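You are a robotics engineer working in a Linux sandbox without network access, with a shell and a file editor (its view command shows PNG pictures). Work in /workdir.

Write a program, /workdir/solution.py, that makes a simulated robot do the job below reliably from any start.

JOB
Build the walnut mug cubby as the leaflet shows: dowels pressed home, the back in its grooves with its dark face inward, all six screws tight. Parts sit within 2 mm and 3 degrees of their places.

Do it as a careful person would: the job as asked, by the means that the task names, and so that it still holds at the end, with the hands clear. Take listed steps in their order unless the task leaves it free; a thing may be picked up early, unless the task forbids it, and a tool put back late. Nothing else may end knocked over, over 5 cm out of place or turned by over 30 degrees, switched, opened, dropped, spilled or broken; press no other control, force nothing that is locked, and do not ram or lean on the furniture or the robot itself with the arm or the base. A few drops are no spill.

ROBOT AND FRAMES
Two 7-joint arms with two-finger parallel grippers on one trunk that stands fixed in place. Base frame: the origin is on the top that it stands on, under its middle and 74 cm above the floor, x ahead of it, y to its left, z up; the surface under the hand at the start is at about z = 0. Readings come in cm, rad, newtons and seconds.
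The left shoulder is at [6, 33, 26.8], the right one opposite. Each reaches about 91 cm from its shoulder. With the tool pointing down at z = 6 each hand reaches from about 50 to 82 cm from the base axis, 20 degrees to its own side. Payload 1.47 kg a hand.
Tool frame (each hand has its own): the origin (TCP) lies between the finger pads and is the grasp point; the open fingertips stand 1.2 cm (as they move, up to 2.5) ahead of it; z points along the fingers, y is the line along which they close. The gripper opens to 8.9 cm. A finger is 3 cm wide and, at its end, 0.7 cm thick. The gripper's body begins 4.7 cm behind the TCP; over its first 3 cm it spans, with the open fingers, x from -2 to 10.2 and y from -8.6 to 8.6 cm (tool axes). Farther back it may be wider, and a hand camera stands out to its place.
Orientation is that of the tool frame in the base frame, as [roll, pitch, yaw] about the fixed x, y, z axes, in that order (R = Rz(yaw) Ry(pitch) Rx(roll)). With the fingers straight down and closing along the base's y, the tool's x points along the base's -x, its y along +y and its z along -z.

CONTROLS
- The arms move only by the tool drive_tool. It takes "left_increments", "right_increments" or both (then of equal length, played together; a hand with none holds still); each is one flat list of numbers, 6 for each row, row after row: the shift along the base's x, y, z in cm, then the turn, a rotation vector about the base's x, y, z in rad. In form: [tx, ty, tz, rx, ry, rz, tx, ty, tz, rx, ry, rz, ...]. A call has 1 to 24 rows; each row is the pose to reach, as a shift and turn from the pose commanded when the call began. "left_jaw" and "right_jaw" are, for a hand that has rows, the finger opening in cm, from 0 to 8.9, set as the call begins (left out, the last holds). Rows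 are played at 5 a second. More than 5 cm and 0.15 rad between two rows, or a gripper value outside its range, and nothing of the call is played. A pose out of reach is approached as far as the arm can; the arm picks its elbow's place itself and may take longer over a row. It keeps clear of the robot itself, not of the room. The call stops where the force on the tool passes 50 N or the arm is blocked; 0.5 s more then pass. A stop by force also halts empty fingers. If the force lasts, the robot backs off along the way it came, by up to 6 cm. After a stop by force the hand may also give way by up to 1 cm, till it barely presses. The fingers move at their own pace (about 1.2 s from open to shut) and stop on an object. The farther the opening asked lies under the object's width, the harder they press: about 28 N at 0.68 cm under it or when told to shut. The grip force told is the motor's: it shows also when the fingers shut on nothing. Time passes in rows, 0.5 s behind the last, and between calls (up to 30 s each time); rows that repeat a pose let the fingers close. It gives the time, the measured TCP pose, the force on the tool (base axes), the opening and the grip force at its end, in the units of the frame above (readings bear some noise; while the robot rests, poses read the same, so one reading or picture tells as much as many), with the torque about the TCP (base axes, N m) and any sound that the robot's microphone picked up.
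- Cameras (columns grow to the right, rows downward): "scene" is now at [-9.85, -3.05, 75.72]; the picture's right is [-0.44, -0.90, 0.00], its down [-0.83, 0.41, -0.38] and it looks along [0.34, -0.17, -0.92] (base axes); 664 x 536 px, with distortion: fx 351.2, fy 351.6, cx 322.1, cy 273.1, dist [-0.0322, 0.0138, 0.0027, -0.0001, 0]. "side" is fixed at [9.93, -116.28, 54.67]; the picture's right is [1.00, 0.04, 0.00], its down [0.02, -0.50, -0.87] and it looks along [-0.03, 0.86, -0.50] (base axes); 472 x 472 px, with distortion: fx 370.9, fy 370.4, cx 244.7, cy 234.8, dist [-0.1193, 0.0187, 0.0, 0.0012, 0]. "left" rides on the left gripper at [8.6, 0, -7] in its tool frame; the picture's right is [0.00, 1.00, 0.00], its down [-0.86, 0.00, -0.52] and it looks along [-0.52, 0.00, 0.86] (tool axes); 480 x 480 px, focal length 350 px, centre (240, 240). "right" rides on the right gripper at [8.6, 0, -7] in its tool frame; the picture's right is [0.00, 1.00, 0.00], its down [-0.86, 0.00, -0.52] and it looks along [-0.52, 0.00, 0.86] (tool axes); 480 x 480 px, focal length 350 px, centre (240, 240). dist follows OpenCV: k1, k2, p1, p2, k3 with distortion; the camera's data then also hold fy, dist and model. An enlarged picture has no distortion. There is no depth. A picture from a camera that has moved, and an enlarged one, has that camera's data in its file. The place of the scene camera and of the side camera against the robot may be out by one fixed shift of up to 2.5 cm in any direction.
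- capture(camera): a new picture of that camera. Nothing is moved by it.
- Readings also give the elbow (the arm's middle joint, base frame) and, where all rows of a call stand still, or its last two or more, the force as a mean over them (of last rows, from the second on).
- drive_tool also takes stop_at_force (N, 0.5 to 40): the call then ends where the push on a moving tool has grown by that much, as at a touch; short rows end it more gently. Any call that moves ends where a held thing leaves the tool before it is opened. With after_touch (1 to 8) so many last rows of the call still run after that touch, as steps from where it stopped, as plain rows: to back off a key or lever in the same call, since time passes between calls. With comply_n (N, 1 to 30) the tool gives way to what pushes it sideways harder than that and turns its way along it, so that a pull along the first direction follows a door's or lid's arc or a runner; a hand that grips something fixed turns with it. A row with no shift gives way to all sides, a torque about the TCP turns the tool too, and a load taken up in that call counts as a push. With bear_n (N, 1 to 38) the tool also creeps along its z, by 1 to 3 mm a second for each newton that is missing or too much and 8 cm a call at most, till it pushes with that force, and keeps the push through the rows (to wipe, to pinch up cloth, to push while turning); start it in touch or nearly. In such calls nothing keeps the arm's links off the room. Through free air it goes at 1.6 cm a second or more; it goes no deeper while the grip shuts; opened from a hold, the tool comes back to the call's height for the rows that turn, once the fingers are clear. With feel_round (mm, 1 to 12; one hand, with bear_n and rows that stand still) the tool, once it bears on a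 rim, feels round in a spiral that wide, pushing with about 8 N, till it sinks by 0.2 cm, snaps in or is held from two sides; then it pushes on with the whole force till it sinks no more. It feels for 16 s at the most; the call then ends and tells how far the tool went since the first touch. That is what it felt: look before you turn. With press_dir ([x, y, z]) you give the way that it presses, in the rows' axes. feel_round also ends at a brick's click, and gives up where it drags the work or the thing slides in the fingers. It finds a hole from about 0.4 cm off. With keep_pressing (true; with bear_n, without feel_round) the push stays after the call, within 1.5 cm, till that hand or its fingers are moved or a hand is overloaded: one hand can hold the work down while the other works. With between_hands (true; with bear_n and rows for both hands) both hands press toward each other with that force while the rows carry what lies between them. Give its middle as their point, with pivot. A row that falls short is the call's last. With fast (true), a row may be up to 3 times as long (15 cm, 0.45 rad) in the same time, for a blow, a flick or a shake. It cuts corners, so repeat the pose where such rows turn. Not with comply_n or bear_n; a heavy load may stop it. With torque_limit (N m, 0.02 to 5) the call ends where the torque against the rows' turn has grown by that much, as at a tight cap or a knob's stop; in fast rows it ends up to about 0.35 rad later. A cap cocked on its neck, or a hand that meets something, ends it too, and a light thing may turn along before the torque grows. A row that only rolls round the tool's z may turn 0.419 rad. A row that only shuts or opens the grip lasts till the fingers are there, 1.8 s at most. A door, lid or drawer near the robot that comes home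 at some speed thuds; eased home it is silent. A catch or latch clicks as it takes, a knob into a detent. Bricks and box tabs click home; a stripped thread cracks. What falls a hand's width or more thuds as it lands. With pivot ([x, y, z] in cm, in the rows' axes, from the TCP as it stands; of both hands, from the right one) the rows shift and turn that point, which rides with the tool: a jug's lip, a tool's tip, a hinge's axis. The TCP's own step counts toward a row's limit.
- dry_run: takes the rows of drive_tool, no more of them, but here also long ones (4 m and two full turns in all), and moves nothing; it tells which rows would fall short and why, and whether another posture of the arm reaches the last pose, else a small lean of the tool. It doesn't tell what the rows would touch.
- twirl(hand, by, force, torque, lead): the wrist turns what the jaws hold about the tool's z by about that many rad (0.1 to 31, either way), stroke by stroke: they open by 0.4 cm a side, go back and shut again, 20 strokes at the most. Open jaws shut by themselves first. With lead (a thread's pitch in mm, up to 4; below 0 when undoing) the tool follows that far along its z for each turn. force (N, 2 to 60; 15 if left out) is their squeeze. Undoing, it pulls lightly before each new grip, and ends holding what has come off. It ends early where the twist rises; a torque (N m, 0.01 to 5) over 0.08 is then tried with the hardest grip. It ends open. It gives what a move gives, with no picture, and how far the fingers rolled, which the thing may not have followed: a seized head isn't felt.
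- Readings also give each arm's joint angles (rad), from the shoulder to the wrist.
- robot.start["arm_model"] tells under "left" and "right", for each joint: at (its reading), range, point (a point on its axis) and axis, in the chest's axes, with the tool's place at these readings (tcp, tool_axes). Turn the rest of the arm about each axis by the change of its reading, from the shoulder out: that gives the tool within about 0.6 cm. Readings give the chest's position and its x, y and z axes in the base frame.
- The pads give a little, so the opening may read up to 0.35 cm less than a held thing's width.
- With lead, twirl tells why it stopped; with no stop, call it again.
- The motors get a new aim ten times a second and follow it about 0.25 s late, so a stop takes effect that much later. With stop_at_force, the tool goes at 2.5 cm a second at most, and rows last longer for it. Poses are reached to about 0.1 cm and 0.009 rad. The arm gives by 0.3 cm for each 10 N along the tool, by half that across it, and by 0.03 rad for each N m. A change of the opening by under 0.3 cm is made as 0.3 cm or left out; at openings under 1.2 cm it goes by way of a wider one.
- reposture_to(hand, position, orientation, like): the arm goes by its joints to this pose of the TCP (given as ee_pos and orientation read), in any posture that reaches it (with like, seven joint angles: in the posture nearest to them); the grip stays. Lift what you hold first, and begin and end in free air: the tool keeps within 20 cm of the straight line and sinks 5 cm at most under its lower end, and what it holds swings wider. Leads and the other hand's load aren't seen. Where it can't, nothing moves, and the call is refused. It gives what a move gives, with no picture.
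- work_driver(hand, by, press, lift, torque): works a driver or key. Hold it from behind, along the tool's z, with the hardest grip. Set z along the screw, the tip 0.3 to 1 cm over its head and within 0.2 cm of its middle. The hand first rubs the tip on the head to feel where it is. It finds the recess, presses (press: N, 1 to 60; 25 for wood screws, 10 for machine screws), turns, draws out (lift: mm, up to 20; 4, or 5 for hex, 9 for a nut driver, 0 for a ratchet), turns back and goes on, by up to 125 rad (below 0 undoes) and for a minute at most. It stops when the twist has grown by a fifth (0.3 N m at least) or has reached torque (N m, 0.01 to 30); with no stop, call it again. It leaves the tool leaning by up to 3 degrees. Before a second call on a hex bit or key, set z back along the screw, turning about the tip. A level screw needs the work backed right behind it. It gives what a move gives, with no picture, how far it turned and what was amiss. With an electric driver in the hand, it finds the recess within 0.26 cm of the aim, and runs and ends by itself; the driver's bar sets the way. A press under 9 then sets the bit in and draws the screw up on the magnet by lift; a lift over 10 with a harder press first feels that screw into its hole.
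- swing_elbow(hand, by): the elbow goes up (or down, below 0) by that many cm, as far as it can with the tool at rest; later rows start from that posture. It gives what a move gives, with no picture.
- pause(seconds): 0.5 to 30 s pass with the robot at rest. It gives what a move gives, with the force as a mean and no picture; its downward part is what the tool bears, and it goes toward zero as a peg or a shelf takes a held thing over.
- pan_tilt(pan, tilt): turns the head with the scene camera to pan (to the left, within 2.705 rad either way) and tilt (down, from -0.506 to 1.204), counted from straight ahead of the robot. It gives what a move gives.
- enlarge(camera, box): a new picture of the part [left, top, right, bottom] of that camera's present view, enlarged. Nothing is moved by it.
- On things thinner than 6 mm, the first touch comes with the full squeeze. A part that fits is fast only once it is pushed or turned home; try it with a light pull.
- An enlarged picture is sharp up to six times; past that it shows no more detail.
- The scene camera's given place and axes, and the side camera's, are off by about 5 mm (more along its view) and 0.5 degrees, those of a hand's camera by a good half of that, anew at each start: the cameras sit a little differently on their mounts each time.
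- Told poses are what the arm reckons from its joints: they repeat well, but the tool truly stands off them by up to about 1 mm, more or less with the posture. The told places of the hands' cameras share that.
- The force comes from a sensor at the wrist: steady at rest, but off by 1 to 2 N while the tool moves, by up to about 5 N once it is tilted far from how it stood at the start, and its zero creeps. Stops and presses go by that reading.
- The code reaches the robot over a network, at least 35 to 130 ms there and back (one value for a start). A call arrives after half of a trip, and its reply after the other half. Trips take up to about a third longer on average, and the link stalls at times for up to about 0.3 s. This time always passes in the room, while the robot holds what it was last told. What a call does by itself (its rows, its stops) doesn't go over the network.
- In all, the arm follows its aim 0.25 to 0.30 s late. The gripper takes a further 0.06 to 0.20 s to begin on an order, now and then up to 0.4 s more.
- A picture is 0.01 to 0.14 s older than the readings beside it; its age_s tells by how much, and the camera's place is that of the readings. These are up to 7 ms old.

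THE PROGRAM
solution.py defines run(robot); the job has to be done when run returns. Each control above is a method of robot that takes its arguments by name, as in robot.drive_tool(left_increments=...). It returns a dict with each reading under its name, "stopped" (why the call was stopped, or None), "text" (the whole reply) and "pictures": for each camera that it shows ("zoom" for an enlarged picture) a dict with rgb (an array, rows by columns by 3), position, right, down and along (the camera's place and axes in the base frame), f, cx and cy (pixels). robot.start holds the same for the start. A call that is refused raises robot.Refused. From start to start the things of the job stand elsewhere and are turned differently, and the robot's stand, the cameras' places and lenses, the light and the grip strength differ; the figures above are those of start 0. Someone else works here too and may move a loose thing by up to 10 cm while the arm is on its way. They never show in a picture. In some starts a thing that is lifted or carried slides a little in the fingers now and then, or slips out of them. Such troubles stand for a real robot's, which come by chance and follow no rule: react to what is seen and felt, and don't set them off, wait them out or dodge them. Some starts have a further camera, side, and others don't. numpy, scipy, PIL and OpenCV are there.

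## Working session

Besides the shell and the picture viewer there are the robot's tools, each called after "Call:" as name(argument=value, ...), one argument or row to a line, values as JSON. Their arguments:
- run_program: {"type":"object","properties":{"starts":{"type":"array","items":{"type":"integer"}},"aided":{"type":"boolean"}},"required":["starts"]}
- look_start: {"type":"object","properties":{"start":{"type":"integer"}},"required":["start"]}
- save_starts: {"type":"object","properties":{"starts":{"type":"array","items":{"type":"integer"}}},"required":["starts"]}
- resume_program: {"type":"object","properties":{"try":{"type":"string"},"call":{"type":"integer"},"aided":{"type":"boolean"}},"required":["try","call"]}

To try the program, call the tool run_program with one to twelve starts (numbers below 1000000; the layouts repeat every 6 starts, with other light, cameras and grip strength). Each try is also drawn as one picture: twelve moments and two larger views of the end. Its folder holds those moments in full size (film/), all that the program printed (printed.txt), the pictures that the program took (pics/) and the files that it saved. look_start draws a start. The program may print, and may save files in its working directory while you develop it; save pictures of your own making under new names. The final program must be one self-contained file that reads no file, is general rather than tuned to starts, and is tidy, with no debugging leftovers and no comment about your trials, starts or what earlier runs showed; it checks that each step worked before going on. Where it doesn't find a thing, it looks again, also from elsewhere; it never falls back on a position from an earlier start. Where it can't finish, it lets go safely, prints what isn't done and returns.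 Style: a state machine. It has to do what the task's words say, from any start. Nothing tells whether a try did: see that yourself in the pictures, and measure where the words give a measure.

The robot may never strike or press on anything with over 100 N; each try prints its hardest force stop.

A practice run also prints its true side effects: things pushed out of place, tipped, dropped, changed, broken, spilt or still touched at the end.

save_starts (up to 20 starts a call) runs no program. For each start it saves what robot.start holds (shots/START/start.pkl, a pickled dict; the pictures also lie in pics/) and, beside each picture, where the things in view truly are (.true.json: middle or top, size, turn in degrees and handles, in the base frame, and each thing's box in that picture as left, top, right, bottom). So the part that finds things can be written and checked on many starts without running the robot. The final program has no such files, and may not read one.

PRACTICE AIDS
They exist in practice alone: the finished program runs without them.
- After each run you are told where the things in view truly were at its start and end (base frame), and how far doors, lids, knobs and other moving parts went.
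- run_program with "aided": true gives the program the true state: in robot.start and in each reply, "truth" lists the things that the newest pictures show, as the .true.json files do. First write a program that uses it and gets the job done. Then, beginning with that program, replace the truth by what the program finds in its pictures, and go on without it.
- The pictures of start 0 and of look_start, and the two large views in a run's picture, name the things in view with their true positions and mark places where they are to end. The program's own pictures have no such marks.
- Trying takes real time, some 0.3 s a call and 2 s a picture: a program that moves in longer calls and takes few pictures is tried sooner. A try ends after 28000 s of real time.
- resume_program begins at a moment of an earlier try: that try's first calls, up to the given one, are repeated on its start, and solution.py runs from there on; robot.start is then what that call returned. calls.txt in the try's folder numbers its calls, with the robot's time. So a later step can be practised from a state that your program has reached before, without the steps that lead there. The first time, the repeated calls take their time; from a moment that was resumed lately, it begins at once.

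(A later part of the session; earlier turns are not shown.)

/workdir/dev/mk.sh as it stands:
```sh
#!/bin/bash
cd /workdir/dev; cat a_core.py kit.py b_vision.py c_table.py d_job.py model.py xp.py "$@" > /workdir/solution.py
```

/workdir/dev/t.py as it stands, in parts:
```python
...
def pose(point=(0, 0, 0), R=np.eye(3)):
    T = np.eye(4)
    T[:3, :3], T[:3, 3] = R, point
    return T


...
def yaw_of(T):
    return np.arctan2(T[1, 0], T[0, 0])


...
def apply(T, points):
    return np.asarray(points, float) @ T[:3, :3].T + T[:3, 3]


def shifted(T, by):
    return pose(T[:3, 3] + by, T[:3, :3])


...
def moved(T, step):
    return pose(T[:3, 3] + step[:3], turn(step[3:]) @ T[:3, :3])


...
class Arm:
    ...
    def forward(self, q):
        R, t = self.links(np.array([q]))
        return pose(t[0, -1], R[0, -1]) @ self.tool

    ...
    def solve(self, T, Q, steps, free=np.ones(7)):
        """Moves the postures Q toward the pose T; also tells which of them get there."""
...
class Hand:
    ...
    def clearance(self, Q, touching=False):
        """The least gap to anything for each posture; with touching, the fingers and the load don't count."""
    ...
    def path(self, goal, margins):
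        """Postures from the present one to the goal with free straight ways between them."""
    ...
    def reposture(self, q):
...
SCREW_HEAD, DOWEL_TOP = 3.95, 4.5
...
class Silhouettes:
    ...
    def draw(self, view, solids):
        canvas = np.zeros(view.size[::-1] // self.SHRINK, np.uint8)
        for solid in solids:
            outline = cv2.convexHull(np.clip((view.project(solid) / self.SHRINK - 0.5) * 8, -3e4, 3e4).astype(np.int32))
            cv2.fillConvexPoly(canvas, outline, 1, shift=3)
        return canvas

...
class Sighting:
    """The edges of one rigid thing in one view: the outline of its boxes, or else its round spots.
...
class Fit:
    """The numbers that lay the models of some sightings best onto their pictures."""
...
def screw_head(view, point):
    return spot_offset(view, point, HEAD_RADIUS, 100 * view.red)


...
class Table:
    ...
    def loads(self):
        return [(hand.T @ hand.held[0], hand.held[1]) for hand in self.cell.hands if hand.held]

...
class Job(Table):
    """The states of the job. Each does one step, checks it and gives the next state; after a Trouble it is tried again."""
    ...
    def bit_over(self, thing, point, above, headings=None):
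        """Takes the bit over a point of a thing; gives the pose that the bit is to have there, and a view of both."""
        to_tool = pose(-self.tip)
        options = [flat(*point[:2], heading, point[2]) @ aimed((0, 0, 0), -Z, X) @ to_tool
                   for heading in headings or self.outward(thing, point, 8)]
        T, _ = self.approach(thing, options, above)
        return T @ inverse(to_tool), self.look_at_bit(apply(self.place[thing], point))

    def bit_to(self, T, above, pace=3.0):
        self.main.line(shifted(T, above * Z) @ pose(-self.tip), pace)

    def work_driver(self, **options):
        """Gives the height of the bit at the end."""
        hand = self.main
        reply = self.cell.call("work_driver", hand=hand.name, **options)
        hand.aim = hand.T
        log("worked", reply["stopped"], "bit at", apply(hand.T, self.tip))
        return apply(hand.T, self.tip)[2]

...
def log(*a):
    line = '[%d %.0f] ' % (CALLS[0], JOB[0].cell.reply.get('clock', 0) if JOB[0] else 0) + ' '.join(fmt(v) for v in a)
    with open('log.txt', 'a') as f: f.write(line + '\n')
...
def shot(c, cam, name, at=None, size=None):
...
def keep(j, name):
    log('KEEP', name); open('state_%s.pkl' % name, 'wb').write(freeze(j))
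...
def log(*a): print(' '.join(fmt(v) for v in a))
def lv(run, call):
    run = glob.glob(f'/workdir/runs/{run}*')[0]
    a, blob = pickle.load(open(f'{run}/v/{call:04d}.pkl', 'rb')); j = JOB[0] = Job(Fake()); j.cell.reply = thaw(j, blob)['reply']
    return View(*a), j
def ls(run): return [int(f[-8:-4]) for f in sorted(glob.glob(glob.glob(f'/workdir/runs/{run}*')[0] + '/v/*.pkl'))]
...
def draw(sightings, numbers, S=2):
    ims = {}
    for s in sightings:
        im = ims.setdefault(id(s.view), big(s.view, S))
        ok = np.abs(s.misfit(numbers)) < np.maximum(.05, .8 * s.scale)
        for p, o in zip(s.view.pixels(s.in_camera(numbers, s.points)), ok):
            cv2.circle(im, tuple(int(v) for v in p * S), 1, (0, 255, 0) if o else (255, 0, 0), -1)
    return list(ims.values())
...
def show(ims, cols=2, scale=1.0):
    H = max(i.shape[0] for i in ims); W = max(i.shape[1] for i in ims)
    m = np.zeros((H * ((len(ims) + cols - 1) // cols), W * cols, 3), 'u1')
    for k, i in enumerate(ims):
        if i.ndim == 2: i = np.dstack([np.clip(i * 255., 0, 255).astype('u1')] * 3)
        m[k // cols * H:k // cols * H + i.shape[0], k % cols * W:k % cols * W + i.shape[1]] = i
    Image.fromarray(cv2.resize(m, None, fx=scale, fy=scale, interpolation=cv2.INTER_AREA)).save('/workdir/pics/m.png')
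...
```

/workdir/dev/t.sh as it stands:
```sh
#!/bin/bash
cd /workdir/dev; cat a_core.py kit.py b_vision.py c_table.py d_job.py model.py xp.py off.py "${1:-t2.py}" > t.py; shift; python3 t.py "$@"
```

View /workdir/pics/m.png

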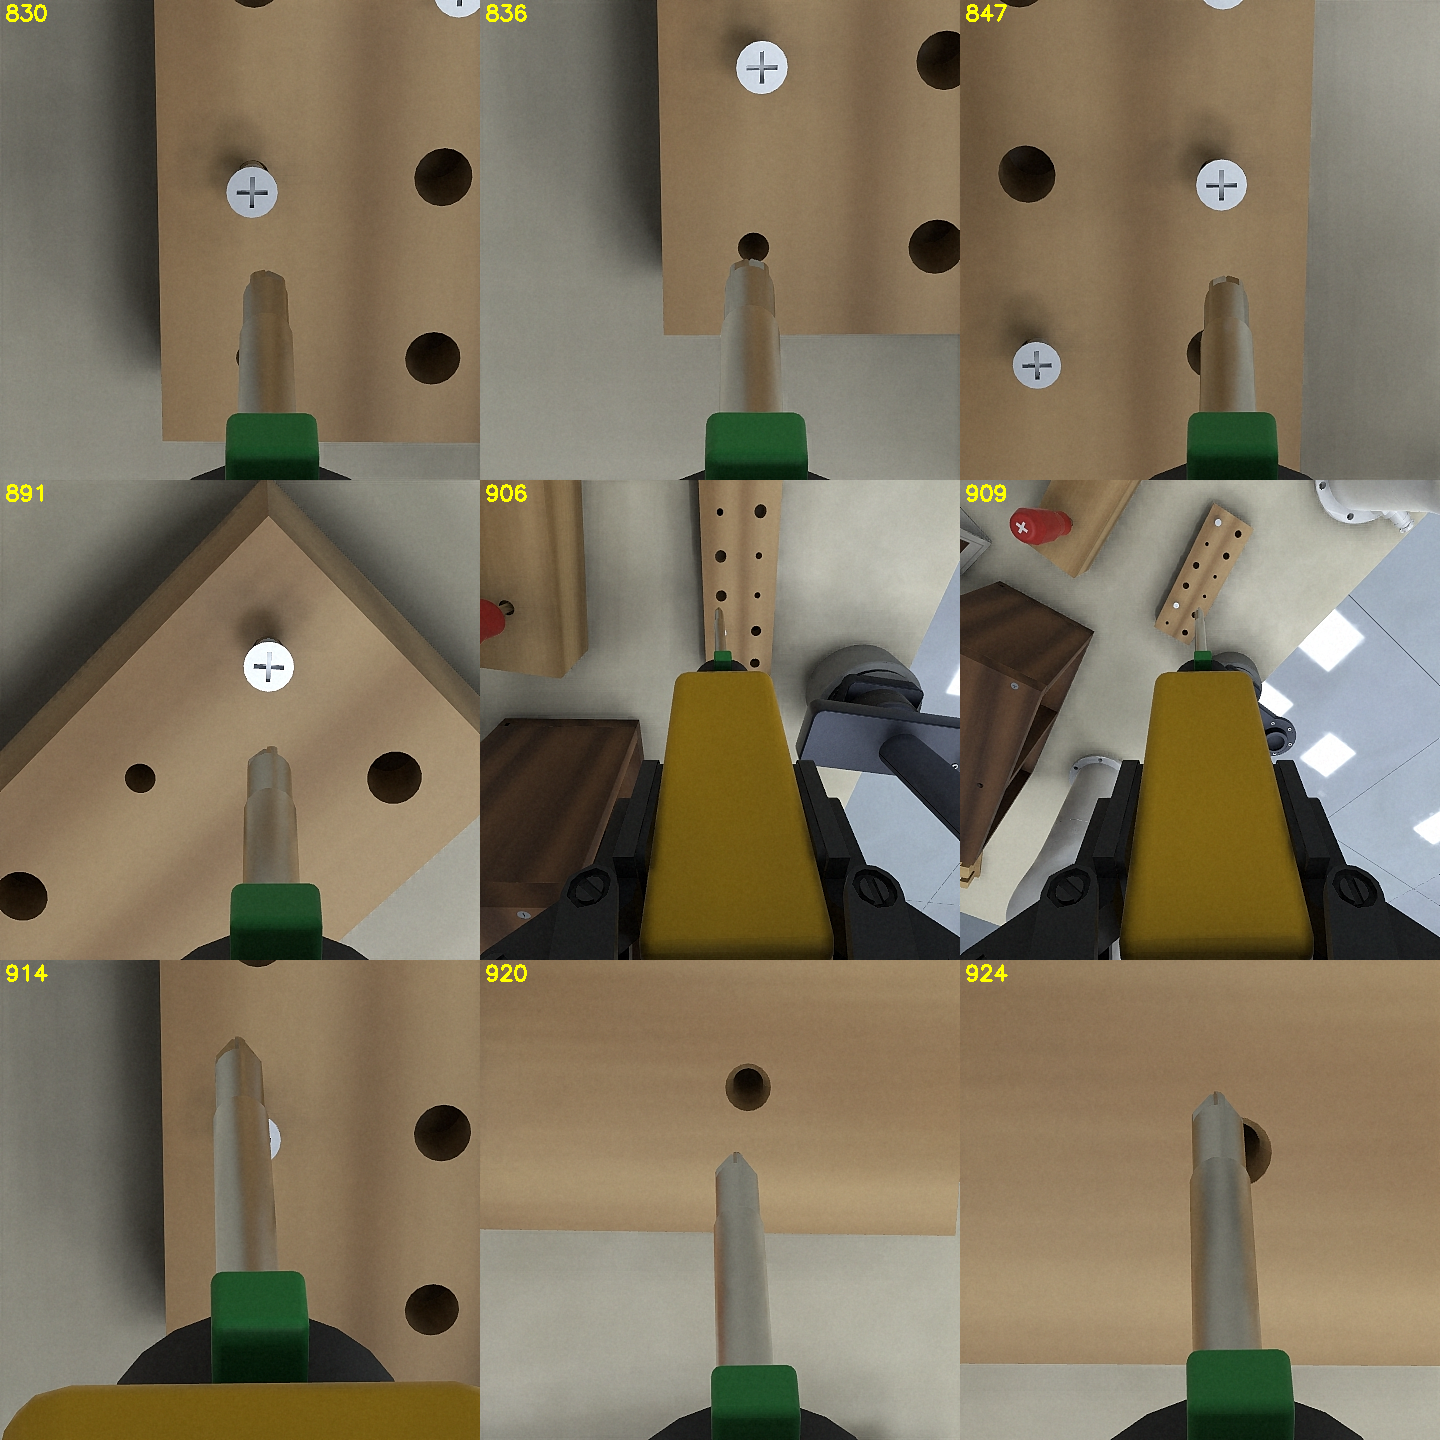

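```bash
cd /workdir/dev; cat > t2.py <<'E'
import re
for run in ('057_start14','061_start15','062_start16','063_start17','063_start18'):
    d=f'/workdir/runs/{run}'
    calls=[int(l.split()[0]) for l in open(d+'/calls.txt') if 'work_driver' in l]
    snaps=sorted([(int(os.path.basename(f)[:4]),f) for f in glob.glob(d+'/v/*.pkl')+glob.glob(d+'/s/*.pkl')])
    def q(f):
        b=pickle.load(open(f,'rb'))
        if isinstance(b,tuple): b=pickle.loads(b[1])
        return np.array(b['reply'][b['main']+'_joint angles']), np.array(b['reply'][b['main']+'_ee_pos'])
    print(run)
    for c in calls:
        a=[s for s in snaps if s[0]<c][-1]; b=[s for s in snaps if s[0]>=c][0]
        (qa,p),(qb,_)=q(a[1]),q(b[1])
        print(c,p.round(0),qa.round(2),'->',qb.round(2))
E
./t.sh t2.py
```

```text
057_start14
739 [ 16. -20.  26.] [ 1.15  0.22  0.26  1.69 -0.06  1.24  0.5 ] -> [ 1.13  0.22  0.3   1.58 -0.07  1.35  0.51]
752 [21. 40. 47.] [-0.42 -0.86 -0.    1.98 -0.    2.03 -0.31] -> [-0.4  -0.9  -0.01  2.06 -0.01  1.99 -0.28]
765 [ 14. -18.  26.] [ 1.35  0.12  0.07  1.81 -0.01  1.21  0.49] -> [ 1.33  0.11  0.09  1.71 -0.01  1.32  0.49]
778 [29. 41. 47.] [-0.31 -0.65 -0.01  1.88 -0.    1.9  -0.2 ] -> [-0.3  -0.67 -0.01  1.96 -0.01  1.86 -0.19]
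790 [ 7. -8. 26.] [ 1.49 -0.22  0.05  2.18  0.01  1.18 -0.19] -> [ 1.46 -0.25  0.08  2.11  0.02  1.28 -0.19]
801 [24.  8. 47.] [ 1.13 -0.44 -0.12  1.74 -0.05  1.84  0.34] -> [ 1.09 -0.47 -0.1   1.83 -0.04  1.78  0.33]
811 [  8. -14.  26.] [ 1.35 -0.    0.18  1.95  0.    1.2  -0.19] -> [ 1.32 -0.02  0.2   1.87  0.    1.29 -0.19]
821 [33.  9. 47.] [ 0.95 -0.3  -0.16  1.63 -0.05  1.8   0.12] -> [ 0.91 -0.31 -0.13  1.7  -0.04  1.76  0.12]
833 [  9. -10.  26.] [ 1.23 -0.15  0.26  2.1   0.04  1.18 -0.24] -> [ 1.21 -0.17  0.28  2.02  0.04  1.28 -0.25]
845 [22. 24. 47.] [ 0.81 -0.8  -0.12  1.95 -0.1   1.99  0.02] -> [ 0.79 -0.84 -0.11  2.04 -0.09  1.94  0.02]
856 [ 10. -17.  26.] [ 1.05  0.08  0.47  1.86 -0.04  1.21  0.6 ] -> [ 1.02  0.07  0.49  1.78 -0.04  1.3   0.59]
867 [ 10. -17.  26.] [ 1.02  0.09  0.5   1.86 -0.04  1.2   0.59] -> [ 1.    0.08  0.5   1.78 -0.04  1.3   0.59]
878 [31. 25. 47.] [ 0.62 -0.6  -0.16  1.85 -0.1   1.88 -0.21] -> [ 0.57 -0.63 -0.14  1.93 -0.09  1.84 -0.22]
061_start15
788 [16. -6. 26.] [ 0.83 -0.27  0.44  2.2   0.12  1.2   0.03] -> [ 0.79 -0.29  0.45  2.11  0.13  1.3   0.02]
804 [23. 41. 47.] [-0.21 -0.8  -0.08  1.94 -0.06  2.   -0.27] -> [-0.21 -0.83 -0.08  2.02 -0.07  1.95 -0.26]
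820 [11. -2. 26.] [ 1.24 -0.43  0.16  2.35  0.07  1.22  0.2 ] -> [ 1.18 -0.46  0.2   2.25  0.09  1.34  0.17]
836 [31. 41. 48.] [ 0.01 -0.57 -0.17  1.81 -0.09  1.9  -0.13] -> [-0.   -0.61 -0.16  1.89 -0.09  1.85 -0.13]
850 [15. -3. 27.] [ 1.21 -0.36  0.1   2.28  0.04  1.22  0.13] -> [ 1.12 -0.37  0.17  2.19  0.06  1.31  0.12]
864 [24.  8. 48.] [ 0.97 -0.44 -0.02  1.73 -0.    1.86  0.19] -> [ 0.93 -0.47  0.01  1.81  0.    1.8   0.18]
887 [12.  5. 27.] [ 1.11 -0.7   0.2   2.52  0.14  1.31  0.09] -> [ 1.05 -0.7   0.24  2.41  0.15  1.42  0.05]
899 [32.  9. 48.] [ 0.79 -0.28 -0.03  1.59 -0.01  1.83  0.  ] -> [ 0.81 -0.3  -0.04  1.66 -0.01  1.78  0.01]
912 [10.  8. 27.] [ 1.35 -0.79  0.03  2.56  0.02  1.37  0.22] -> [ 1.32 -0.79  0.05  2.46  0.04  1.47  0.2 ]
926 [23. 24. 48.] [ 0.73 -0.76 -0.1   1.89 -0.08  2.   -0.13] -> [ 0.7  -0.79 -0.1   1.97 -0.08  1.96 -0.15]
062_start16
790 [ 11. -11.  26.] [ 0.78 -0.15  0.63  2.07  0.09  1.2  -0.46] -> [ 0.75 -0.18  0.64  1.99  0.11  1.29 -0.48]
804 [23. 40. 47.] [-0.35 -0.8  -0.02  1.95 -0.01  2.   -0.33] -> [-0.33 -0.84 -0.03  2.03 -0.02  1.96 -0.32]
820 [14. -2. 26.] [ 1.16 -0.4   0.17  2.33  0.07  1.21  0.26] -> [ 1.08 -0.42  0.22  2.24  0.09  1.31  0.22]
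834 [31. 40. 47.] [-0.02 -0.59 -0.14  1.83 -0.08  1.9  -0.12] -> [-0.02 -0.62 -0.14  1.92 -0.08  1.84 -0.13]
847 [14.  1. 26.] [ 1.01 -0.51  0.26  2.4   0.13  1.23  0.16] -> [ 0.96 -0.52  0.28  2.31  0.14  1.34  0.13]
859 [24.  8. 47.] [ 0.82 -0.43  0.09  1.73  0.04  1.84  0.16] -> [ 0.78 -0.46  0.11  1.82  0.05  1.78  0.14]
869 [ 11. -14.  26.] [ 1.06 -0.02  0.4   1.96  0.    1.2  -0.35] -> [ 1.01 -0.03  0.45  1.87  0.01  1.3  -0.38]
880 [33.  8. 47.] [ 0.63 -0.26  0.1   1.58  0.03  1.82 -0.02] -> [ 0.61 -0.29  0.12  1.68  0.03  1.76 -0.02]
891 [10. -4. 26.] [ 0.96 -0.37  0.44  2.28  0.17  1.21 -0.52] -> [ 0.93 -0.39  0.44  2.18  0.17  1.31 -0.53]
903 [24. 24. 47.] [ 0.55 -0.75 -0.02  1.93 -0.02  1.97 -0.23] -> [ 0.53 -0.8  -0.01  2.01 -0.01  1.92 -0.23]
914 [10. -7. 26.] [ 0.92 -0.27  0.51  2.19  0.14  1.2  -0.47] -> [ 0.91 -0.29  0.5   2.1   0.14  1.3  -0.47]
926 [32. 24. 47.] [ 0.34 -0.54  0.    1.81 -0.    1.87  0.37] -> [ 0.32 -0.57  0.01  1.9   0.    1.82  0.36]
063_start17
753 [15. -2. 26.] [ 0.79 -0.44  0.47  2.32  0.2   1.22 -0.28] -> [ 0.77 -0.45  0.46  2.22  0.2   1.33 -0.29]
768 [20. 41. 48.] [-0.24 -0.85 -0.09  1.96 -0.07  2.04 -0.19] -> [-0.24 -0.9  -0.09  2.04 -0.07  2.   -0.18]
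781 [ 16. -17.  26.] [ 0.86  0.14  0.54  1.8  -0.08  1.23  0.78] -> [ 0.29  1.24  1.88  1.7  -1.19  1.83  0.32]
798 [ 16. -14.  26.] [ 1.17  0.01  0.18  1.93  0.    1.2  -0.07] -> [ 1.09  0.    0.26  1.84  0.    1.3  -0.08]
813 [29. 42. 48.] [-0.22 -0.64 -0.08  1.86 -0.04  1.92 -0.16] -> [-0.22 -0.68 -0.08  1.96 -0.05  1.87 -0.15]
833 [15. -5. 26.] [ 1.22 -0.28  0.12  2.23  0.03  1.19 -0.11] -> [ 1.14 -0.3   0.18  2.14  0.05  1.3  -0.14]
849 [12. -9. 26.] [ 1.1  -0.19  0.3   2.15  0.06  1.18 -0.04] -> [ 1.08 -0.19  0.31  2.05  0.06  1.28 -0.05]
860 [25.  8. 48.] [ 0.83 -0.43  0.05  1.72  0.03  1.84  0.24] -> [ 0.8  -0.46  0.08  1.81  0.03  1.79  0.23]
871 [ 13. -12.  26.] [ 1.03 -0.08  0.38  2.02  0.03  1.19 -0.02] -> [ 1.01 -0.08  0.4   1.92  0.04  1.3  -0.03]
882 [33.  9. 48.] [ 0.65 -0.28  0.05  1.6   0.01  1.82  0.06] -> [ 0.63 -0.3   0.07  1.69  0.02  1.76  0.05]
893 [ 17. -18.  26.] [ 0.92  0.15  0.48  1.77 -0.07  1.24  0.77] -> [ 0.31  1.34  1.95  1.72 -1.27  1.89  0.35]
063_start18
825 [  3. -76.  26.] [-0.88 -0.19 -0.7   2.1  -0.13  1.2  -0.22] -> [-0.87 -0.21 -0.7   2.01 -0.14  1.3  -0.22]
840 [24. -7. 48.] [ 0.86 -0.43  0.07  1.73  0.03  1.84  0.23] -> [ 0.83 -0.46  0.09  1.82  0.04  1.78  0.22]
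857 [ 11. -63.  26.] [-1.19 -0.61 -0.19  2.48 -0.11  1.27 -0.01] -> [-1.19 -0.61 -0.18  2.38 -0.1   1.37 -0.02]
870 [32. -8. 48.] [ 0.34 -0.29  0.32  1.6   0.09  1.82 -0.03] -> [ 0.35 -0.32  0.32  1.69  0.1   1.76 -0.04]
883 [  9. -66.  26.] [-1.1  -0.54 -0.31  2.42 -0.17  1.25 -0.02] -> [-1.08 -0.55 -0.31  2.32 -0.16  1.35 -0.02]
894 [ 21. -39.  48.] [-0.6  -0.85  0.06  1.96  0.06  2.03 -0.45] -> [-0.55 -0.88  0.06  2.04  0.05  1.99 -0.42]
904 [  5. -74.  26.] [-1.03 -0.27 -0.52  2.18 -0.14  1.2  -0.18] -> [-0.98 -0.29 -0.55  2.09 -0.15  1.3  -0.18]
915 [ 30. -40.  47.] [-0.47 -0.62  0.09  1.86  0.06  1.9  -0.3 ] -> [-0.47 -0.66  0.09  1.94  0.06  1.86 -0.29]
927 [  5. -67.  26.] [-1.49 -0.46 -0.09  2.38 -0.04  1.22 -0.26] -> [-1.42 -0.48 -0.14  2.3  -0.07  1.32 -0.23]
943 [ 23. -23.  47.] [ 0.34 -0.77  0.08  1.93  0.06  1.98 -0.28] -> [ 0.34 -0.82  0.08  2.02  0.06  1.94 -0.29]
958 [  4. -70.  26.] [-1.43 -0.38 -0.18  2.31 -0.07  1.2  -0.28] -> [-1.34 -0.39 -0.25  2.22 -0.1   1.31 -0.25]
972 [ 31. -24.  47.] [ 0.05 -0.57  0.16  1.82  0.09  1.89 -0.48] -> [ 0.08 -0.61  0.15  1.91  0.09  1.83 -0.48]
```

```bash
cd /workdir/dev; cat > e1.py <<'E'
def _ns(s):
    return s.fetch_driver if not s.main.held else s.experiment
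Job.next_step = _ns
def _exp(s):
    h = s.main
    keep(s, 'driver')
    pin = (1.5, -7.5)
    T, view = s.bit_over("stand", (*pin, SCREW_HEAD), 3.5)
    log('q', h.q)
    h.reposture(h.arm.solve(h.T, [np.array([0.86, 0.14, 0.54, 1.8, -0.08, 1.23, 0.78])], 20)[0][0])
    log('q', h.q)
    T, view = s.bit_over("stand", (*pin, SCREW_HEAD), 3.5)
    off = screw_head(view, apply(s.place["stand"], (*pin, SCREW_HEAD)))
    T = shifted(T, off)
    s.bit_to(T, 0.55)
    log('q', h.q, h.T)
    s.work_driver(by=1.0, press=6, lift=20)
    log('q', h.q, h.T, s.cell.reply['text'])
    shot(s.cell, 'scene', 'a')
    try: s.bit_to(T, 7, 1.0)
    except Trouble as e: log(e)
    log('q', h.q, h.T, s.cell.reply['text'])
    shot(s.cell, 'scene', 'b')
Job.experiment = _exp
E
./mk.sh e1.py
```

```text
(no output)
```

Call:
run_program(
  starts=[17],
)

```text
start 17: the program ran to its end; ended at 240 s after 144 calls; force stops 0; side effects: cubby drivers power is still touched; picture: runs/064_start17/film.png
truly, at the start (base frame, cm): cubby bottom middle [21.4, 25.7, 0.8], turned -96.0 degrees; cubby side middle [24.2, 73.5, 8.3], turned 17.0 degrees; cubby side middle [27.4, 63.0, 8.3], turned 17.0 degrees; cubby divider middle [25.8, 68.2, 7.7], turned 17.0 degrees; cubby back middle [28.9, 57.9, 10.5], turned 17.0 degrees; cubby top middle [22.5, 79.3, 8.3], turned 17.0 degrees; wooden dowel middle [11.6, -2.9, 3.0], turned -82.0 degrees; wooden dowel middle [12.0, -5.9, 3.0], turned -82.0 degrees; wooden dowel middle [13.3, -14.8, 3.0], turned -82.0 degrees; wooden dowel middle [13.8, -17.8, 3.0], turned -82.0 degrees; wooden dowel middle [15.4, -8.4, 3.0], turned -82.0 degrees; wooden dowel middle [15.9, -11.4, 3.0], turned -82.0 degrees; cross screwdriver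 middle [31.0, -5.9, 10.1], turned -90.0 degrees; electric cross screwdriver middle [30.9, -14.3, 15.9], turned -90.0 degrees; way bar (green end pushed in: it drives in; red: o middle [30.4, -14.3, 10.8], slid to 0.5 (shut -0.5, open 0.5); leaflet middle [54.7, 22.4, 13.3], turned -106.0 degrees
truly, at the end (base frame, cm): cubby bottom middle [29.0, 24.2, 0.8], turned -84.0 degrees; cubby side middle [24.2, 73.5, 8.3], turned 17.0 degrees; cubby side middle [27.4, 63.0, 8.3], turned 17.0 degrees; cubby divider middle [25.8, 68.2, 7.7], turned 17.0 degrees; cubby back middle [28.9, 57.9, 10.5], turned 17.0 degrees; cubby top middle [22.5, 79.3, 8.3], turned 17.0 degrees; wooden dowel middle [11.6, -2.9, 3.0], turned -81.0 degrees; wooden dowel middle [12.0, -5.8, 3.0], turned -82.0 degrees; wooden dowel middle [13.3, -14.7, 3.0], turned -81.0 degrees; wooden dowel middle [13.8, -17.7, 3.0], turned -82.0 degrees; wood screw middle [14.5, -2.5, 2.3], turned -81.0 degrees; wood screw middle [15.0, -5.4, 2.3], turned -82.0 degrees; wooden dowel middle [15.4, -8.4, 3.0], turned -82.0 degrees; wooden dowel middle [15.9, -11.3, 3.0], turned -82.0 degrees; wood screw middle [16.3, -14.3, 2.3], turned -81.0 degrees; wood screw middle [16.6, -17.2, 9.5], turned 11.0 degrees
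truly, parts that move: way bar (green end pushed in: it drives in; red: o slides from -5 (shut) to 5 (open) mm: 5 at the start, 5 to 5 on the way, 5 at the end; electric cross screwdriver shaft turns from 0 (shut) to 360 (open) degrees: 0 at the start, 0 to 0 on the way, 0 at the end
```

```bash
cd /workdir/runs; d=$(ls -d [0-9]*|tail -1); echo $d; grep -A60 'KEEP' $d/log.txt | cut -c1-700
```

```text
064_start17
[126 193] KEEP driver
[130 199] track stand [ 0.011 -0.039 -0.055] share 0.99 [0.99] doubt [0.02  0.02  0.003]
[132 200] bit at [ 0.341 -0.053 18.7  ] bar [  1.672 -16.151]
[132 200] q [ 0.97   0.127  0.419  1.805 -0.047  1.216  0.766]
[133 201] q [ 0.852  0.134  0.546  1.806 -0.066  1.216  0.782]
[137 206] track stand [0.01  0.001 0.02 ] share 0.969 [0.969] doubt [0.022 0.022 0.003]
[139 208] bit at [ 0.341 -0.053 18.7  ] bar [  1.672 -16.151]
[139 208] spot [ 0.114 -0.023] 1 16
[140 209] q [ 0.853  0.164  0.548  1.855 -0.094  1.152  0.796] (16.40 -17.14 23.24 | -170.64 56.45 0.24)
[141 237] worked None bit at [ 16.789 -17.236   5.729]
[141 237] q [ 0.845  0.148  0.55   1.841 -0.077  1.175  0.778] (16.58 -17.04 24.43 | 170.70 -56.47 -0.39) clock: 237.1
left_ee_pos: [16.58, -17.04, 24.43]
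left_orientation: [3.137, 0.003, -0.639]
left_wrist_force: [0.2, 0.0, -3.5]
left_mean force: [0.12, 0.01, -3.44]
left_ft_torque: [0.0, 0.03, -0.01]
left_opening: 4.2
left_grasp_force: 27.7
left_joint angles: [0.845, 0.148, 0.55, 1.841, -0.077, 1.175, 0.778]
left_elbow: [9.79, 24.71, 55.11]
right_ee_pos: [-5.98, -73.99, 47.06]
right_orientation: [3.14, 0.0, -1.853]
right_wrist_force: [-0.1, 0.3, 0.1]
right_mean force: [-0.06, 0.23, 0.11]
right_ft_torque: [-0.02, -0.01, 0.0]
right_opening: 8.88
right_grasp_force: 0.0
right_joint angles: [-1.703, -0.059, -0.143, 1.4, -0.01, 1.799, 0.005]
right_elbow: [4.8, -36.3, 56.4]
chest position: [-0.0, -0.01, 26.79]
chest axes: [[1.0, 0.0, 0.0], [0.0, 1.0, 0.0], [0.0, 0.0, 1.0]]
head pan, tilt: [0.672, 1.021]
turned: 0.0
[143 239] q [ 0.85   0.133  0.557  1.707 -0.073  1.325  0.782] (16.28 -17.17 29.64 | -170.75 56.68 -0.05) clock: 239.4
left_ee_pos: [16.28, -17.17, 29.64]
left_orientation: [-3.14, 0.0, -0.641]
left_wrist_force: [0.4, 0.1, -3.3]
left_ft_torque: [0.0, 0.06, 0.0]
left_opening: 4.2
left_grasp_force: 27.7
left_joint angles: [0.85, 0.133, 0.557, 1.707, -0.073, 1.325, 0.782]
left_elbow: [9.39, 24.9, 55.3]
right_ee_pos: [-5.98, -73.99, 47.06]
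right_orientation: [3.14, -0.001, -1.853]
right_wrist_force: [-0.1, 0.2, 0.0]
right_ft_torque: [-0.01, -0.02, 0.0]
right_opening: 8.88
right_grasp_force: 0.0
right_joint angles: [-1.703, -0.059, -0.143, 1.4, -0.01, 1.799, 0.005]
right_elbow: [4.8, -36.3, 56.4]
left joints allow a turn about the tool's z of: [0.698, -2.269]
chest position: [-0.0, -0.01, 26.79]
chest axes: [[1.0, 0.0, 0.0], [0.0, 1.0, 0.0], [0.0, 0.0, 1.0]]
head pan, tilt: [0.672, 1.021]
```

```bash
cd /workdir/dev; cat > t2.py <<'E'
d='/workdir/runs/063_start17'
for f in ('v/0779.pkl','s/0782_fetch_screw.pkl','v/0891.pkl','s/0894_fetch_screw.pkl'):
    b=pickle.load(open(d+'/'+f,'rb'))
    if isinstance(b,tuple): b=pickle.loads(b[1])
    print(f); print(b['reply']['text'][:1100]); print(b['hands'][0]['aim'][:3,3])
E
./t.sh t2.py | grep -v -E "chest|grasp_force|head pan|right_(ft|wrist|open|mean|ori)"
```

```text
v/0779.pkl
clock: 1458.4
left_ee_pos: [16.46, -17.07, 26.21]
left_orientation: [-3.14, 0.0, -0.637]
left_wrist_force: [1.0, 0.5, -2.9]
left_mean force: [1.07, 0.46, -2.77]
left_ft_torque: [-0.05, 0.14, 0.0]
left_opening: 4.2
left_joint angles: [0.862, 0.14, 0.536, 1.796, -0.077, 1.227, 0.784]
left_elbow: [9.51, 24.8, 55.2]
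right_ee_pos: [-5.98, -74.0, 47.02]
right_joint angles: [-1.749, -0.056, -0.103, 1.396, -0.002, 1.805, 0.007]
right_elbow: [4.79, -36.41, 56.3]
[ 16.467 -17.033  26.21 ]
s/0782_fetch_screw.pkl
clock: 1503.0
left_ee_pos: [16.99, -17.52, 24.24]
left_orientation: [-3.14, 0.014, -1.777]
left_wrist_force: [0.8, 0.6, -2.5]
left_ft_torque: [-0.08, 0.13, 0.0]
left_opening: 4.2
left_joint angles: [0.288, 1.241, 1.885, 1.705, -1.187, 1.833, 0.318]
left_elbow: [30.69, 20.51, 37.81]
left hand out of reach, approached as far as the arm can: row 1 (row 1: the arm would meet the other arm; short by 0.5 cm and 0.087 rad)
right_ee_pos: [-5.99, -74.01, 47.02]
right_joint angles: [-1.749, -0.056, -0.105, 1.395, -0.002, 1.805, 0.005]
right_elbow: [4.79, -36.41, 56.3]
left joints allow a turn about the tool's z of: [3.316, -3.316]
[ 16.99 -17.52  24.24]
v/0891.pkl
clock: 1928.0
left_ee_pos: [16.72, -17.51, 26.36]
left_orientation: [3.142, 0.005, -0.64]
left_wrist_force: [1.2, 0.4, -2.9]
left_mean force: [1.11, 0.45, -2.9]
left_ft_torque: [-0.05, 0.14, -0.01]
left_opening: 4.2
left_joint angles: [0.92, 0.154, 0.475, 1.77, -0.072, 1.239, 0.773]
left_elbow: [9.59, 24.3, 55.0]
right_ee_pos: [-5.99, -74.01, 47.02]
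right_joint angles: [-1.742, -0.056, -0.11, 1.395, -0.002, 1.805, 0.007]
right_elbow: [4.79, -36.41, 56.3]
[ 16.659 -17.466  26.325]
s/0894_fetch_screw.pkl
clock: 1976.3
left_ee_pos: [16.71, -17.7, 23.82]
left_orientation: [3.14, -0.005, -1.781]
left_wrist_force: [1.0, 0.5, -3.0]
left_ft_torque: [-0.05, 0.12, -0.02]
left_opening: 4.2
left_joint angles: [0.312, 1.34, 1.946, 1.719, -1.271, 1.89, 0.347]
left_elbow: [31.2, 19.68, 35.4]
left hand out of reach, approached as far as the arm can: row 1 (row 1: the arm would meet the other arm; short by 0.5 cm and 0.087 rad)
right_ee_pos: [-5.99, -74.01, 47.02]
right_joint angles: [-1.742, -0.056, -0.11, 1.395, -0.002, 1.805, 0.007]
right_elbow: [4.79, -36.41, 56.3]
left joints allow a turn about the tool's z of: [0.0, -2.793]
[ 16.71 -17.7   23.82]
```

```bash
cd /workdir/runs; python3 - <<'E'
for run in ('057_start14','061_start15','062_start16','063_start17','063_start18','064_start17'):
    L=[l.split() for l in open(run+'/calls.txt') if l[0].isdigit()]
    out=[]
    for i,l in enumerate(L):
        if l[-1]=='work_driver' and i+1<len(L):
            out.append('%s:%.0f/%.1f'%(l[0],float(l[1])-float(L[i-1][1]),float(L[i+1][1])-float(l[1])))
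    print(run,' '.join(out))
E
grep -h -E "worked|tip \[" 057_start14/log.txt 061_start15/log.txt 062_start16/log.txt 063_start18/log.txt | cut -c1-40,95-200 | head -0; grep -h -E "\] tip " 05[57]*/log.txt 06*/log.txt | cut -c1-100; cd ../dev; cat > t2.py <<'E'
ims=[]
for run,cs in (('063_start17',(751,779,796,830,847,869,891)),('064_start17',(139,))):
  for c in cs:
    v,j=lv(run,c); im=cv2.resize(np.asarray(v.picture['rgb']),(480,480))[130:380,140:340].copy(); cv2.putText(im,str(c),(5,20),0,.7,(255,255,0),2); ims.append(im)
show(ims,4,1.6)
E
./t.sh t2.py
```

```text
057_start14 739:42/2.9 752:29/1.8 765:31/1.8 778:30/1.8 790:33/1.8 801:30/1.8 811:33/1.8 821:31/1.7 833:27/1.8 845:29/1.8 856:94/2.4 867:35/1.6 878:57/1.8
061_start15 788:42/3.1 804:32/1.9 820:81/1.8 836:46/1.8 850:45/3.0 864:32/1.9 887:43/3.0 899:29/1.9 912:28/1.9 926:34/1.9
062_start16 790:39/3.1 804:30/1.9 820:42/3.2 834:29/1.8 847:45/3.9 859:31/1.9 869:45/3.2 880:31/1.9 891:41/3.1 903:30/1.8 914:30/1.9 926:31/1.8
063_start17 753:41/3.1 768:32/1.8 781:43/0.8 798:40/3.1 813:36/1.8 833:99/1.6 849:28/1.6 860:32/2.0 871:30/1.8 882:35/1.8 893:46/0.8
063_start18 825:27/1.8 840:29/1.9 857:31/1.8 870:29/1.8 883:27/1.9 894:28/1.8 904:44/3.0 915:31/1.9 927:42/3.0 943:31/1.9 958:40/3.1 972:30/1.8
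064_start17 141:28/0.1
[659 1185] tip [ 0.124 -0.013 18.73 ] [-0.208 -3.145]
[727 1298] tip [ 0.309 -0.06  18.64 ] [-0.101 -4.61 ]
[779 1352] tip [ 0.314  0.007 18.73 ] (-0.01 -4.13 0.00 | -0.89)
[781 1382] tip [ 0.245 -0.133 18.7  ] (0.05 -4.33 0.00 | 1.10)
[744 1338] tip [ 0.193  0.094 18.76 ] (-0.04 -4.30 0.00 | 0.59)
[816 1465] tip [ 0.222  0.075 18.74 ] (-0.13 -4.27 0.00 | -0.15)
[125 191] tip [ 0.342 -0.047 18.7  ] (0.03 -4.27 0.00 | 0.27)
```

View /workdir/pics/m.png

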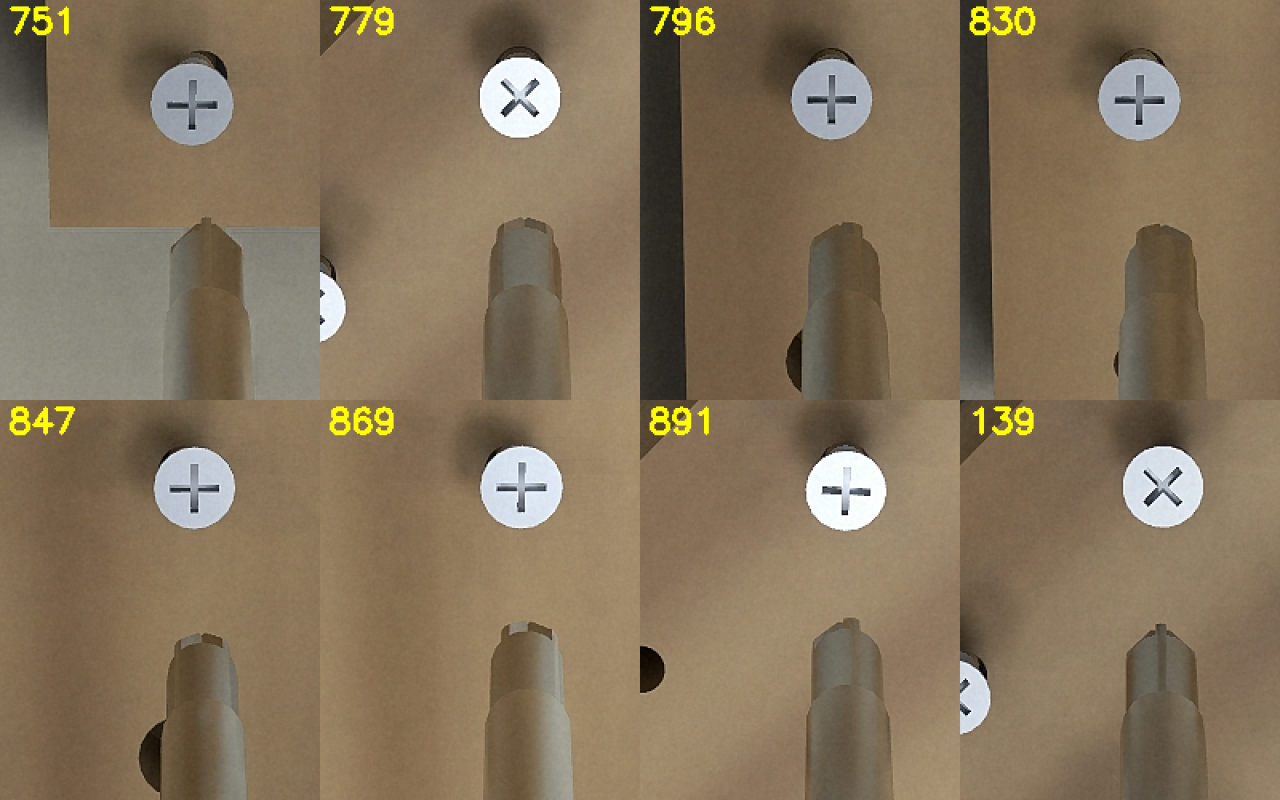

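```bash
cd /workdir/dev; cat > t2.py <<'E'
import sys
log=lambda *a:None
def body(v, B, r):
    s=Sighting(v, lambda n: v.tool @ moved(np.eye(4), n[:6]) @ B, [(np.eye(4),(2.1,2.1,5.5))], image=-100*np.clip(v.yellow,0,.8), rounding=r)
    f=Fit([s],(0.3,0.1,0.5,0.01,0.05,0.002),1.0)
    return s,f
v,j=lv('064_start17',139)
h=j.main; q=h.q.copy()
for d in (0,.4,.698,.9,1.14):
    qq=q.copy(); qq[6]-=d; print(d, yaw_of(h.arm.forward(qq)), h.clearance(np.array([qq])), h.clearance(np.array([qq]),True))
for run in ('061_start15','063_start17'):
  print(run)
  for c in ls(run):
    if c<740: continue
    v,j=lv(run,c)
    if j.tip is None or not j.main.held or v.f>351: continue
    B=pose((0,0,2.2)); out=''
    for r in (0.3,):
        s,f=body(v,B,r); P=moved(np.eye(4),f.numbers)@B
        out+=' r%.1f n %s sup %.2f tip %s'%(r,f.numbers.round(3),f.support,apply(P,(0,0,16.5)).round(2))
    print(c,j.tip.round(2),out)
    if c in (906,804+5,889): ims=draw([s],f.solution)
show(ims,1)
E
./t.sh t2.py | cut -c1-170
```

```text
0 -0.6385280567832877 [2.963] [6.033]
0.4 -1.0385310323746633 [2.963] [3.274]
0.698 -1.3365347668905636 [0.996] [0.996]
0.9 -1.538537321429367 [0.093] [0.093]
1.14 -1.7785397296027134 [0.08] [0.08]
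061_start15
784 [ 0.31  0.01 18.73]  r0.3 n [-0.158  0.011  0.456  0.    -0.025 -0.   ] sup 0.98 tip [-0.63  0.01 19.15]
800 [ 0.31  0.06 18.73]  r0.3 n [-0.166  0.013  0.444 -0.003 -0.023 -0.   ] sup 0.98 tip [-0.6   0.06 19.14]
815 [ 0.28  0.07 18.73]  r0.3 n [-0.253 -0.006  0.92  -0.002 -0.008 -0.   ] sup 0.94 tip [-0.41  0.04 19.62]
832 [ 0.22 -0.02 19.19]  r0.3 n [-0.156  0.02   0.946  0.003 -0.03  -0.   ] sup 0.97 tip [-0.73 -0.03 19.64]
845 [ 0.27 -0.12 19.19]  r0.3 n [-0.26   0.004  0.862  0.005 -0.008 -0.   ] sup 1.00 tip [-0.4  -0.1  19.56]
858 [ 0.24 -0.09 19.19]  r0.3 n [-0.271  0.002  0.861  0.004 -0.009 -0.   ] sup 0.93 tip [-0.44 -0.07 19.56]
871 [ 0.2  -0.1  19.19]  r0.3 n [-0.291  0.008  0.854  0.005 -0.008 -0.   ] sup 1.00 tip [-0.44 -0.08 19.55]
874 [ 0.2  -0.1  19.19]  r0.3 n [-0.169  0.023  0.842  0.007 -0.027 -0.   ] sup 1.00 tip [-0.67 -0.1  19.53]
877 [ 0.2  -0.1  19.19]  r0.3 n [-0.171  0.02   0.869  0.006 -0.028 -0.   ] sup 0.98 tip [-0.7  -0.1  19.56]
880 [ 0.2  -0.1  19.19]  r0.3 n [-0.182  0.019  0.89   0.007 -0.029 -0.   ] sup 1.00 tip [-0.72 -0.11 19.58]
883 [ 0.2  -0.1  19.19]  r0.3 n [-0.315  0.004  0.649  0.001  0.007 -0.   ] sup 0.88 tip [-0.18 -0.01 19.35]
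895 [ 0.19 -0.09 19.19]  r0.3 n [-0.222 -0.013  1.324 -0.004 -0.015 -0.   ] sup 1.00 tip [-0.5   0.06 20.02]
908 [ 0.1  -0.05 19.8 ]  r0.3 n [-0.217 -0.031  0.78   0.006  0.012 -0.   ] sup 0.69 tip [ 0.01 -0.15 19.48]
921 [ 0.14 -0.01 19.65]  r0.3 n [-0.244 -0.008  1.301 -0.003 -0.016 -0.   ] sup 1.00 tip [-0.54  0.04 20.  ]
935 [ 0.12 -0.01 19.65]  r0.3 n [-0.323  0.008  1.278  0.001 -0.007  0.   ] sup 1.00 tip [-0.44 -0.   19.98]
938 [ 0.12 -0.01 19.65]  r0.3 n [-0.163  0.015  1.282  0.001 -0.032  0.   ] sup 1.00 tip [-0.76 -0.   19.97]
941 [ 0.12 -0.01 19.65]  r0.3 n [-0.177  0.016  1.294  0.001 -0.031  0.   ] sup 0.98 tip [-0.76 -0.01 19.98]
944 [ 0.12 -0.01 19.65]  r0.3 n [-0.121  0.034  0.74  -0.007 -0.003  0.   ] sup 0.69 tip [-0.17  0.17 19.44]
947 [ 0.12 -0.01 19.65]  r0.3 n [-0.271 -0.011  1.255 -0.002 -0.014 -0.   ] sup 1.00 tip [-0.54  0.02 19.95]
950 [ 0.12 -0.01 19.65]  r0.3 n [-0.177  0.017  1.276  0.001 -0.031 -0.   ] sup 1.00 tip [-0.76 -0.01 19.97]
953 [ 0.12 -0.01 19.65]  r0.3 n [-0.167  0.016  1.276  0.001 -0.034  0.   ] sup 1.00 tip [-0.79 -0.   19.97]
956 [ 0.12 -0.01 19.65]  r0.3 n [-0.125  0.033  0.728 -0.007 -0.003  0.   ] sup 0.70 tip [-0.18  0.17 19.43]
959 [ 0.12 -0.01 19.65]  r0.3 n [-0.119  0.036  0.662 -0.008  0.     0.   ] sup 0.70 tip [-0.11  0.18 19.36]
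962 [ 0.12 -0.01 19.65]  r0.3 n [-0.181  0.017  1.25   0.001 -0.03   0.   ] sup 1.00 tip [-0.75 -0.   19.94]
965 [ 0.12 -0.01 19.65]  r0.3 n [-0.129  0.032  0.812 -0.006 -0.009  0.   ] sup 0.69 tip [-0.3   0.14 19.51]
968 [ 0.12 -0.01 19.65]  r0.3 n [-0.132  0.034  0.723 -0.007 -0.003  0.   ] sup 0.70 tip [-0.18  0.17 19.42]
971 [ 0.12 -0.01 19.65]  r0.3 n [-0.357  0.011  1.246  0.002 -0.004  0.   ] sup 1.00 tip [-0.42 -0.02 19.95]
974 [ 0.12 -0.01 19.65]  r0.3 n [-0.169  0.023  1.159 -0.    -0.027  0.   ] sup 0.87 tip [-0.68  0.03 19.85]
977 [ 0.12 -0.01 19.65]  r0.3 n [-0.133  0.035  0.745 -0.007 -0.005  0.   ] sup 0.69 tip [-0.23  0.17 19.44]
980 [ 0.12 -0.01 19.65]  r0.3 n [-0.128  0.036  0.699 -0.008 -0.003  0.   ] sup 0.70 tip [-0.18  0.18 19.4 ]
983 [ 0.12 -0.01 19.65]  r0.3 n [-0.351  0.009  1.239  0.002 -0.005 -0.   ] sup 1.00 tip [-0.44 -0.02 19.94]
063_start17
749 [ 0.19  0.09 18.76]  r0.3 n [-0.279 -0.015  0.431 -0.002 -0.013  0.   ] sup 0.89 tip [-0.52  0.03 19.13]
763 [ 0.19  0.1  18.76]  r0.3 n [-0.329 -0.005  0.44  -0.003 -0.008  0.   ] sup 1.00 tip [-0.49  0.05 19.14]
777 [ 0.2   0.09 18.76]  r0.3 n [-0.306 -0.018  0.419 -0.001 -0.01   0.   ] sup 1.00 tip [-0.5   0.01 19.12]
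794 [ 0.25  0.08 18.76]  r0.3 n [-0.314 -0.016  0.449 -0.003 -0.014  0.   ] sup 1.00 tip [-0.58  0.03 19.15]
808 [ 0.21  0.11 18.76]  r0.3 n [-0.337 -0.016  0.434 -0.002 -0.012  0.   ] sup 0.95 tip [-0.57  0.02 19.13]
822 [ 0.2   0.08 18.76]  r0.3 n [-0.328 -0.029  0.416 -0.004 -0.012 -0.   ] sup 0.95 tip [-0.54  0.05 19.11]
825 [ 0.2   0.08 18.76]  r0.3 n [-0.334 -0.019  0.476 -0.003 -0.014 -0.   ] sup 1.00 tip [-0.59  0.03 19.17]
828 [ 0.2   0.08 18.76]  r0.3 n [-0.15   0.027  0.098 -0.002 -0.015  0.   ] sup 0.56 tip [-0.44  0.07 18.8 ]
839 [ 0.21  0.11 18.4 ]  r0.3 n [-0.343 -0.013  0.455 -0.002 -0.026  0.   ] sup 1.00 tip [-0.82  0.02 19.15]
842 [ 0.21  0.11 18.4 ]  r0.3 n [-0.366 -0.019  0.446 -0.003 -0.022 -0.   ] sup 1.00 tip [-0.77  0.04 19.14]
845 [ 0.21  0.11 18.4 ]  r0.3 n [-0.356 -0.016  0.465 -0.002 -0.024  0.   ] sup 1.00 tip [-0.81  0.02 19.16]
856 [-0.07  0.06 18.87]  r0.3 n [-0.386 -0.029  0.392 -0.005 -0.017  0.   ] sup 1.00 tip [-0.71  0.06 19.09]
867 [-0.09  0.05 18.87]  r0.3 n [-0.387 -0.02   0.397 -0.003 -0.02   0.   ] sup 1.00 tip [-0.75  0.03 19.09]
878 [-0.15  0.03 18.87]  r0.3 n [-0.369 -0.017  0.381 -0.003 -0.022  0.   ] sup 1.00 tip [-0.77  0.04 19.08]
889 [-0.21  0.02 18.87]  r0.3 n [-0.378 -0.028  0.41  -0.002 -0.026  0.   ] sup 1.00 tip [-0.86  0.01 19.1 ]
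906 [-0.17  0.02 18.87]  r0.3 n [-0.129 -0.061  0.005  0.004 -0.001 -0.   ] sup 0.40 tip [-0.16 -0.13 18.71]
909 [-0.17  0.02 18.87]  r0.3 n [-0.334 -0.061  0.5    0.008  0.064 -0.   ] sup 0.78 tip [ 0.86 -0.21 19.16]
912 [-0.17  0.02 18.87]  r0.3 n [-0.215 -0.1   -0.001  0.002  0.019 -0.   ] sup 0.52 tip [ 0.15 -0.13 18.7 ]
918 [-0.17 -0.31 21.97]  r0.3 n [-0.142 -0.058  0.005  0.001 -0.002 -0.   ] sup 0.41 tip [-0.17 -0.07 18.7 ]
932 [ 0.11 -0.11 21.97]  r0.3 n [-0.245 -0.097  0.331  0.003  0.06  -0.   ] sup 0.71 tip [ 0.88 -0.16 19.  ]
944 [-0.02 -0.07 21.97]  r0.3 n [-0.291 -0.084  0.395  0.002  0.061 -0.   ] sup 0.73 tip [ 0.85 -0.11 19.06]
959 [ 0.27 -0.08 21.97]  r0.3 n [-0.276 -0.078  0.441  0.     0.054 -0.   ] sup 0.68 tip [ 0.74 -0.08 19.11]
973 [-0.04  0.   21.97]  r0.3 n [-0.221 -0.073  0.035 -0.003  0.023 -0.   ] sup 0.49 tip [ 0.2  -0.01 18.73]
986 [-0.03  0.03 21.97]  r0.3 n [-0.323 -0.066  0.465 -0.     0.062 -0.   ] sup 0.78 tip [ 0.84 -0.06 19.13]
998 [ 0.27 -0.26 21.97]  r0.3 n [-0.15  -0.027  0.017 -0.001  0.001 -0.   ] sup 0.39 tip [-0.12 -0.01 18.72]
```

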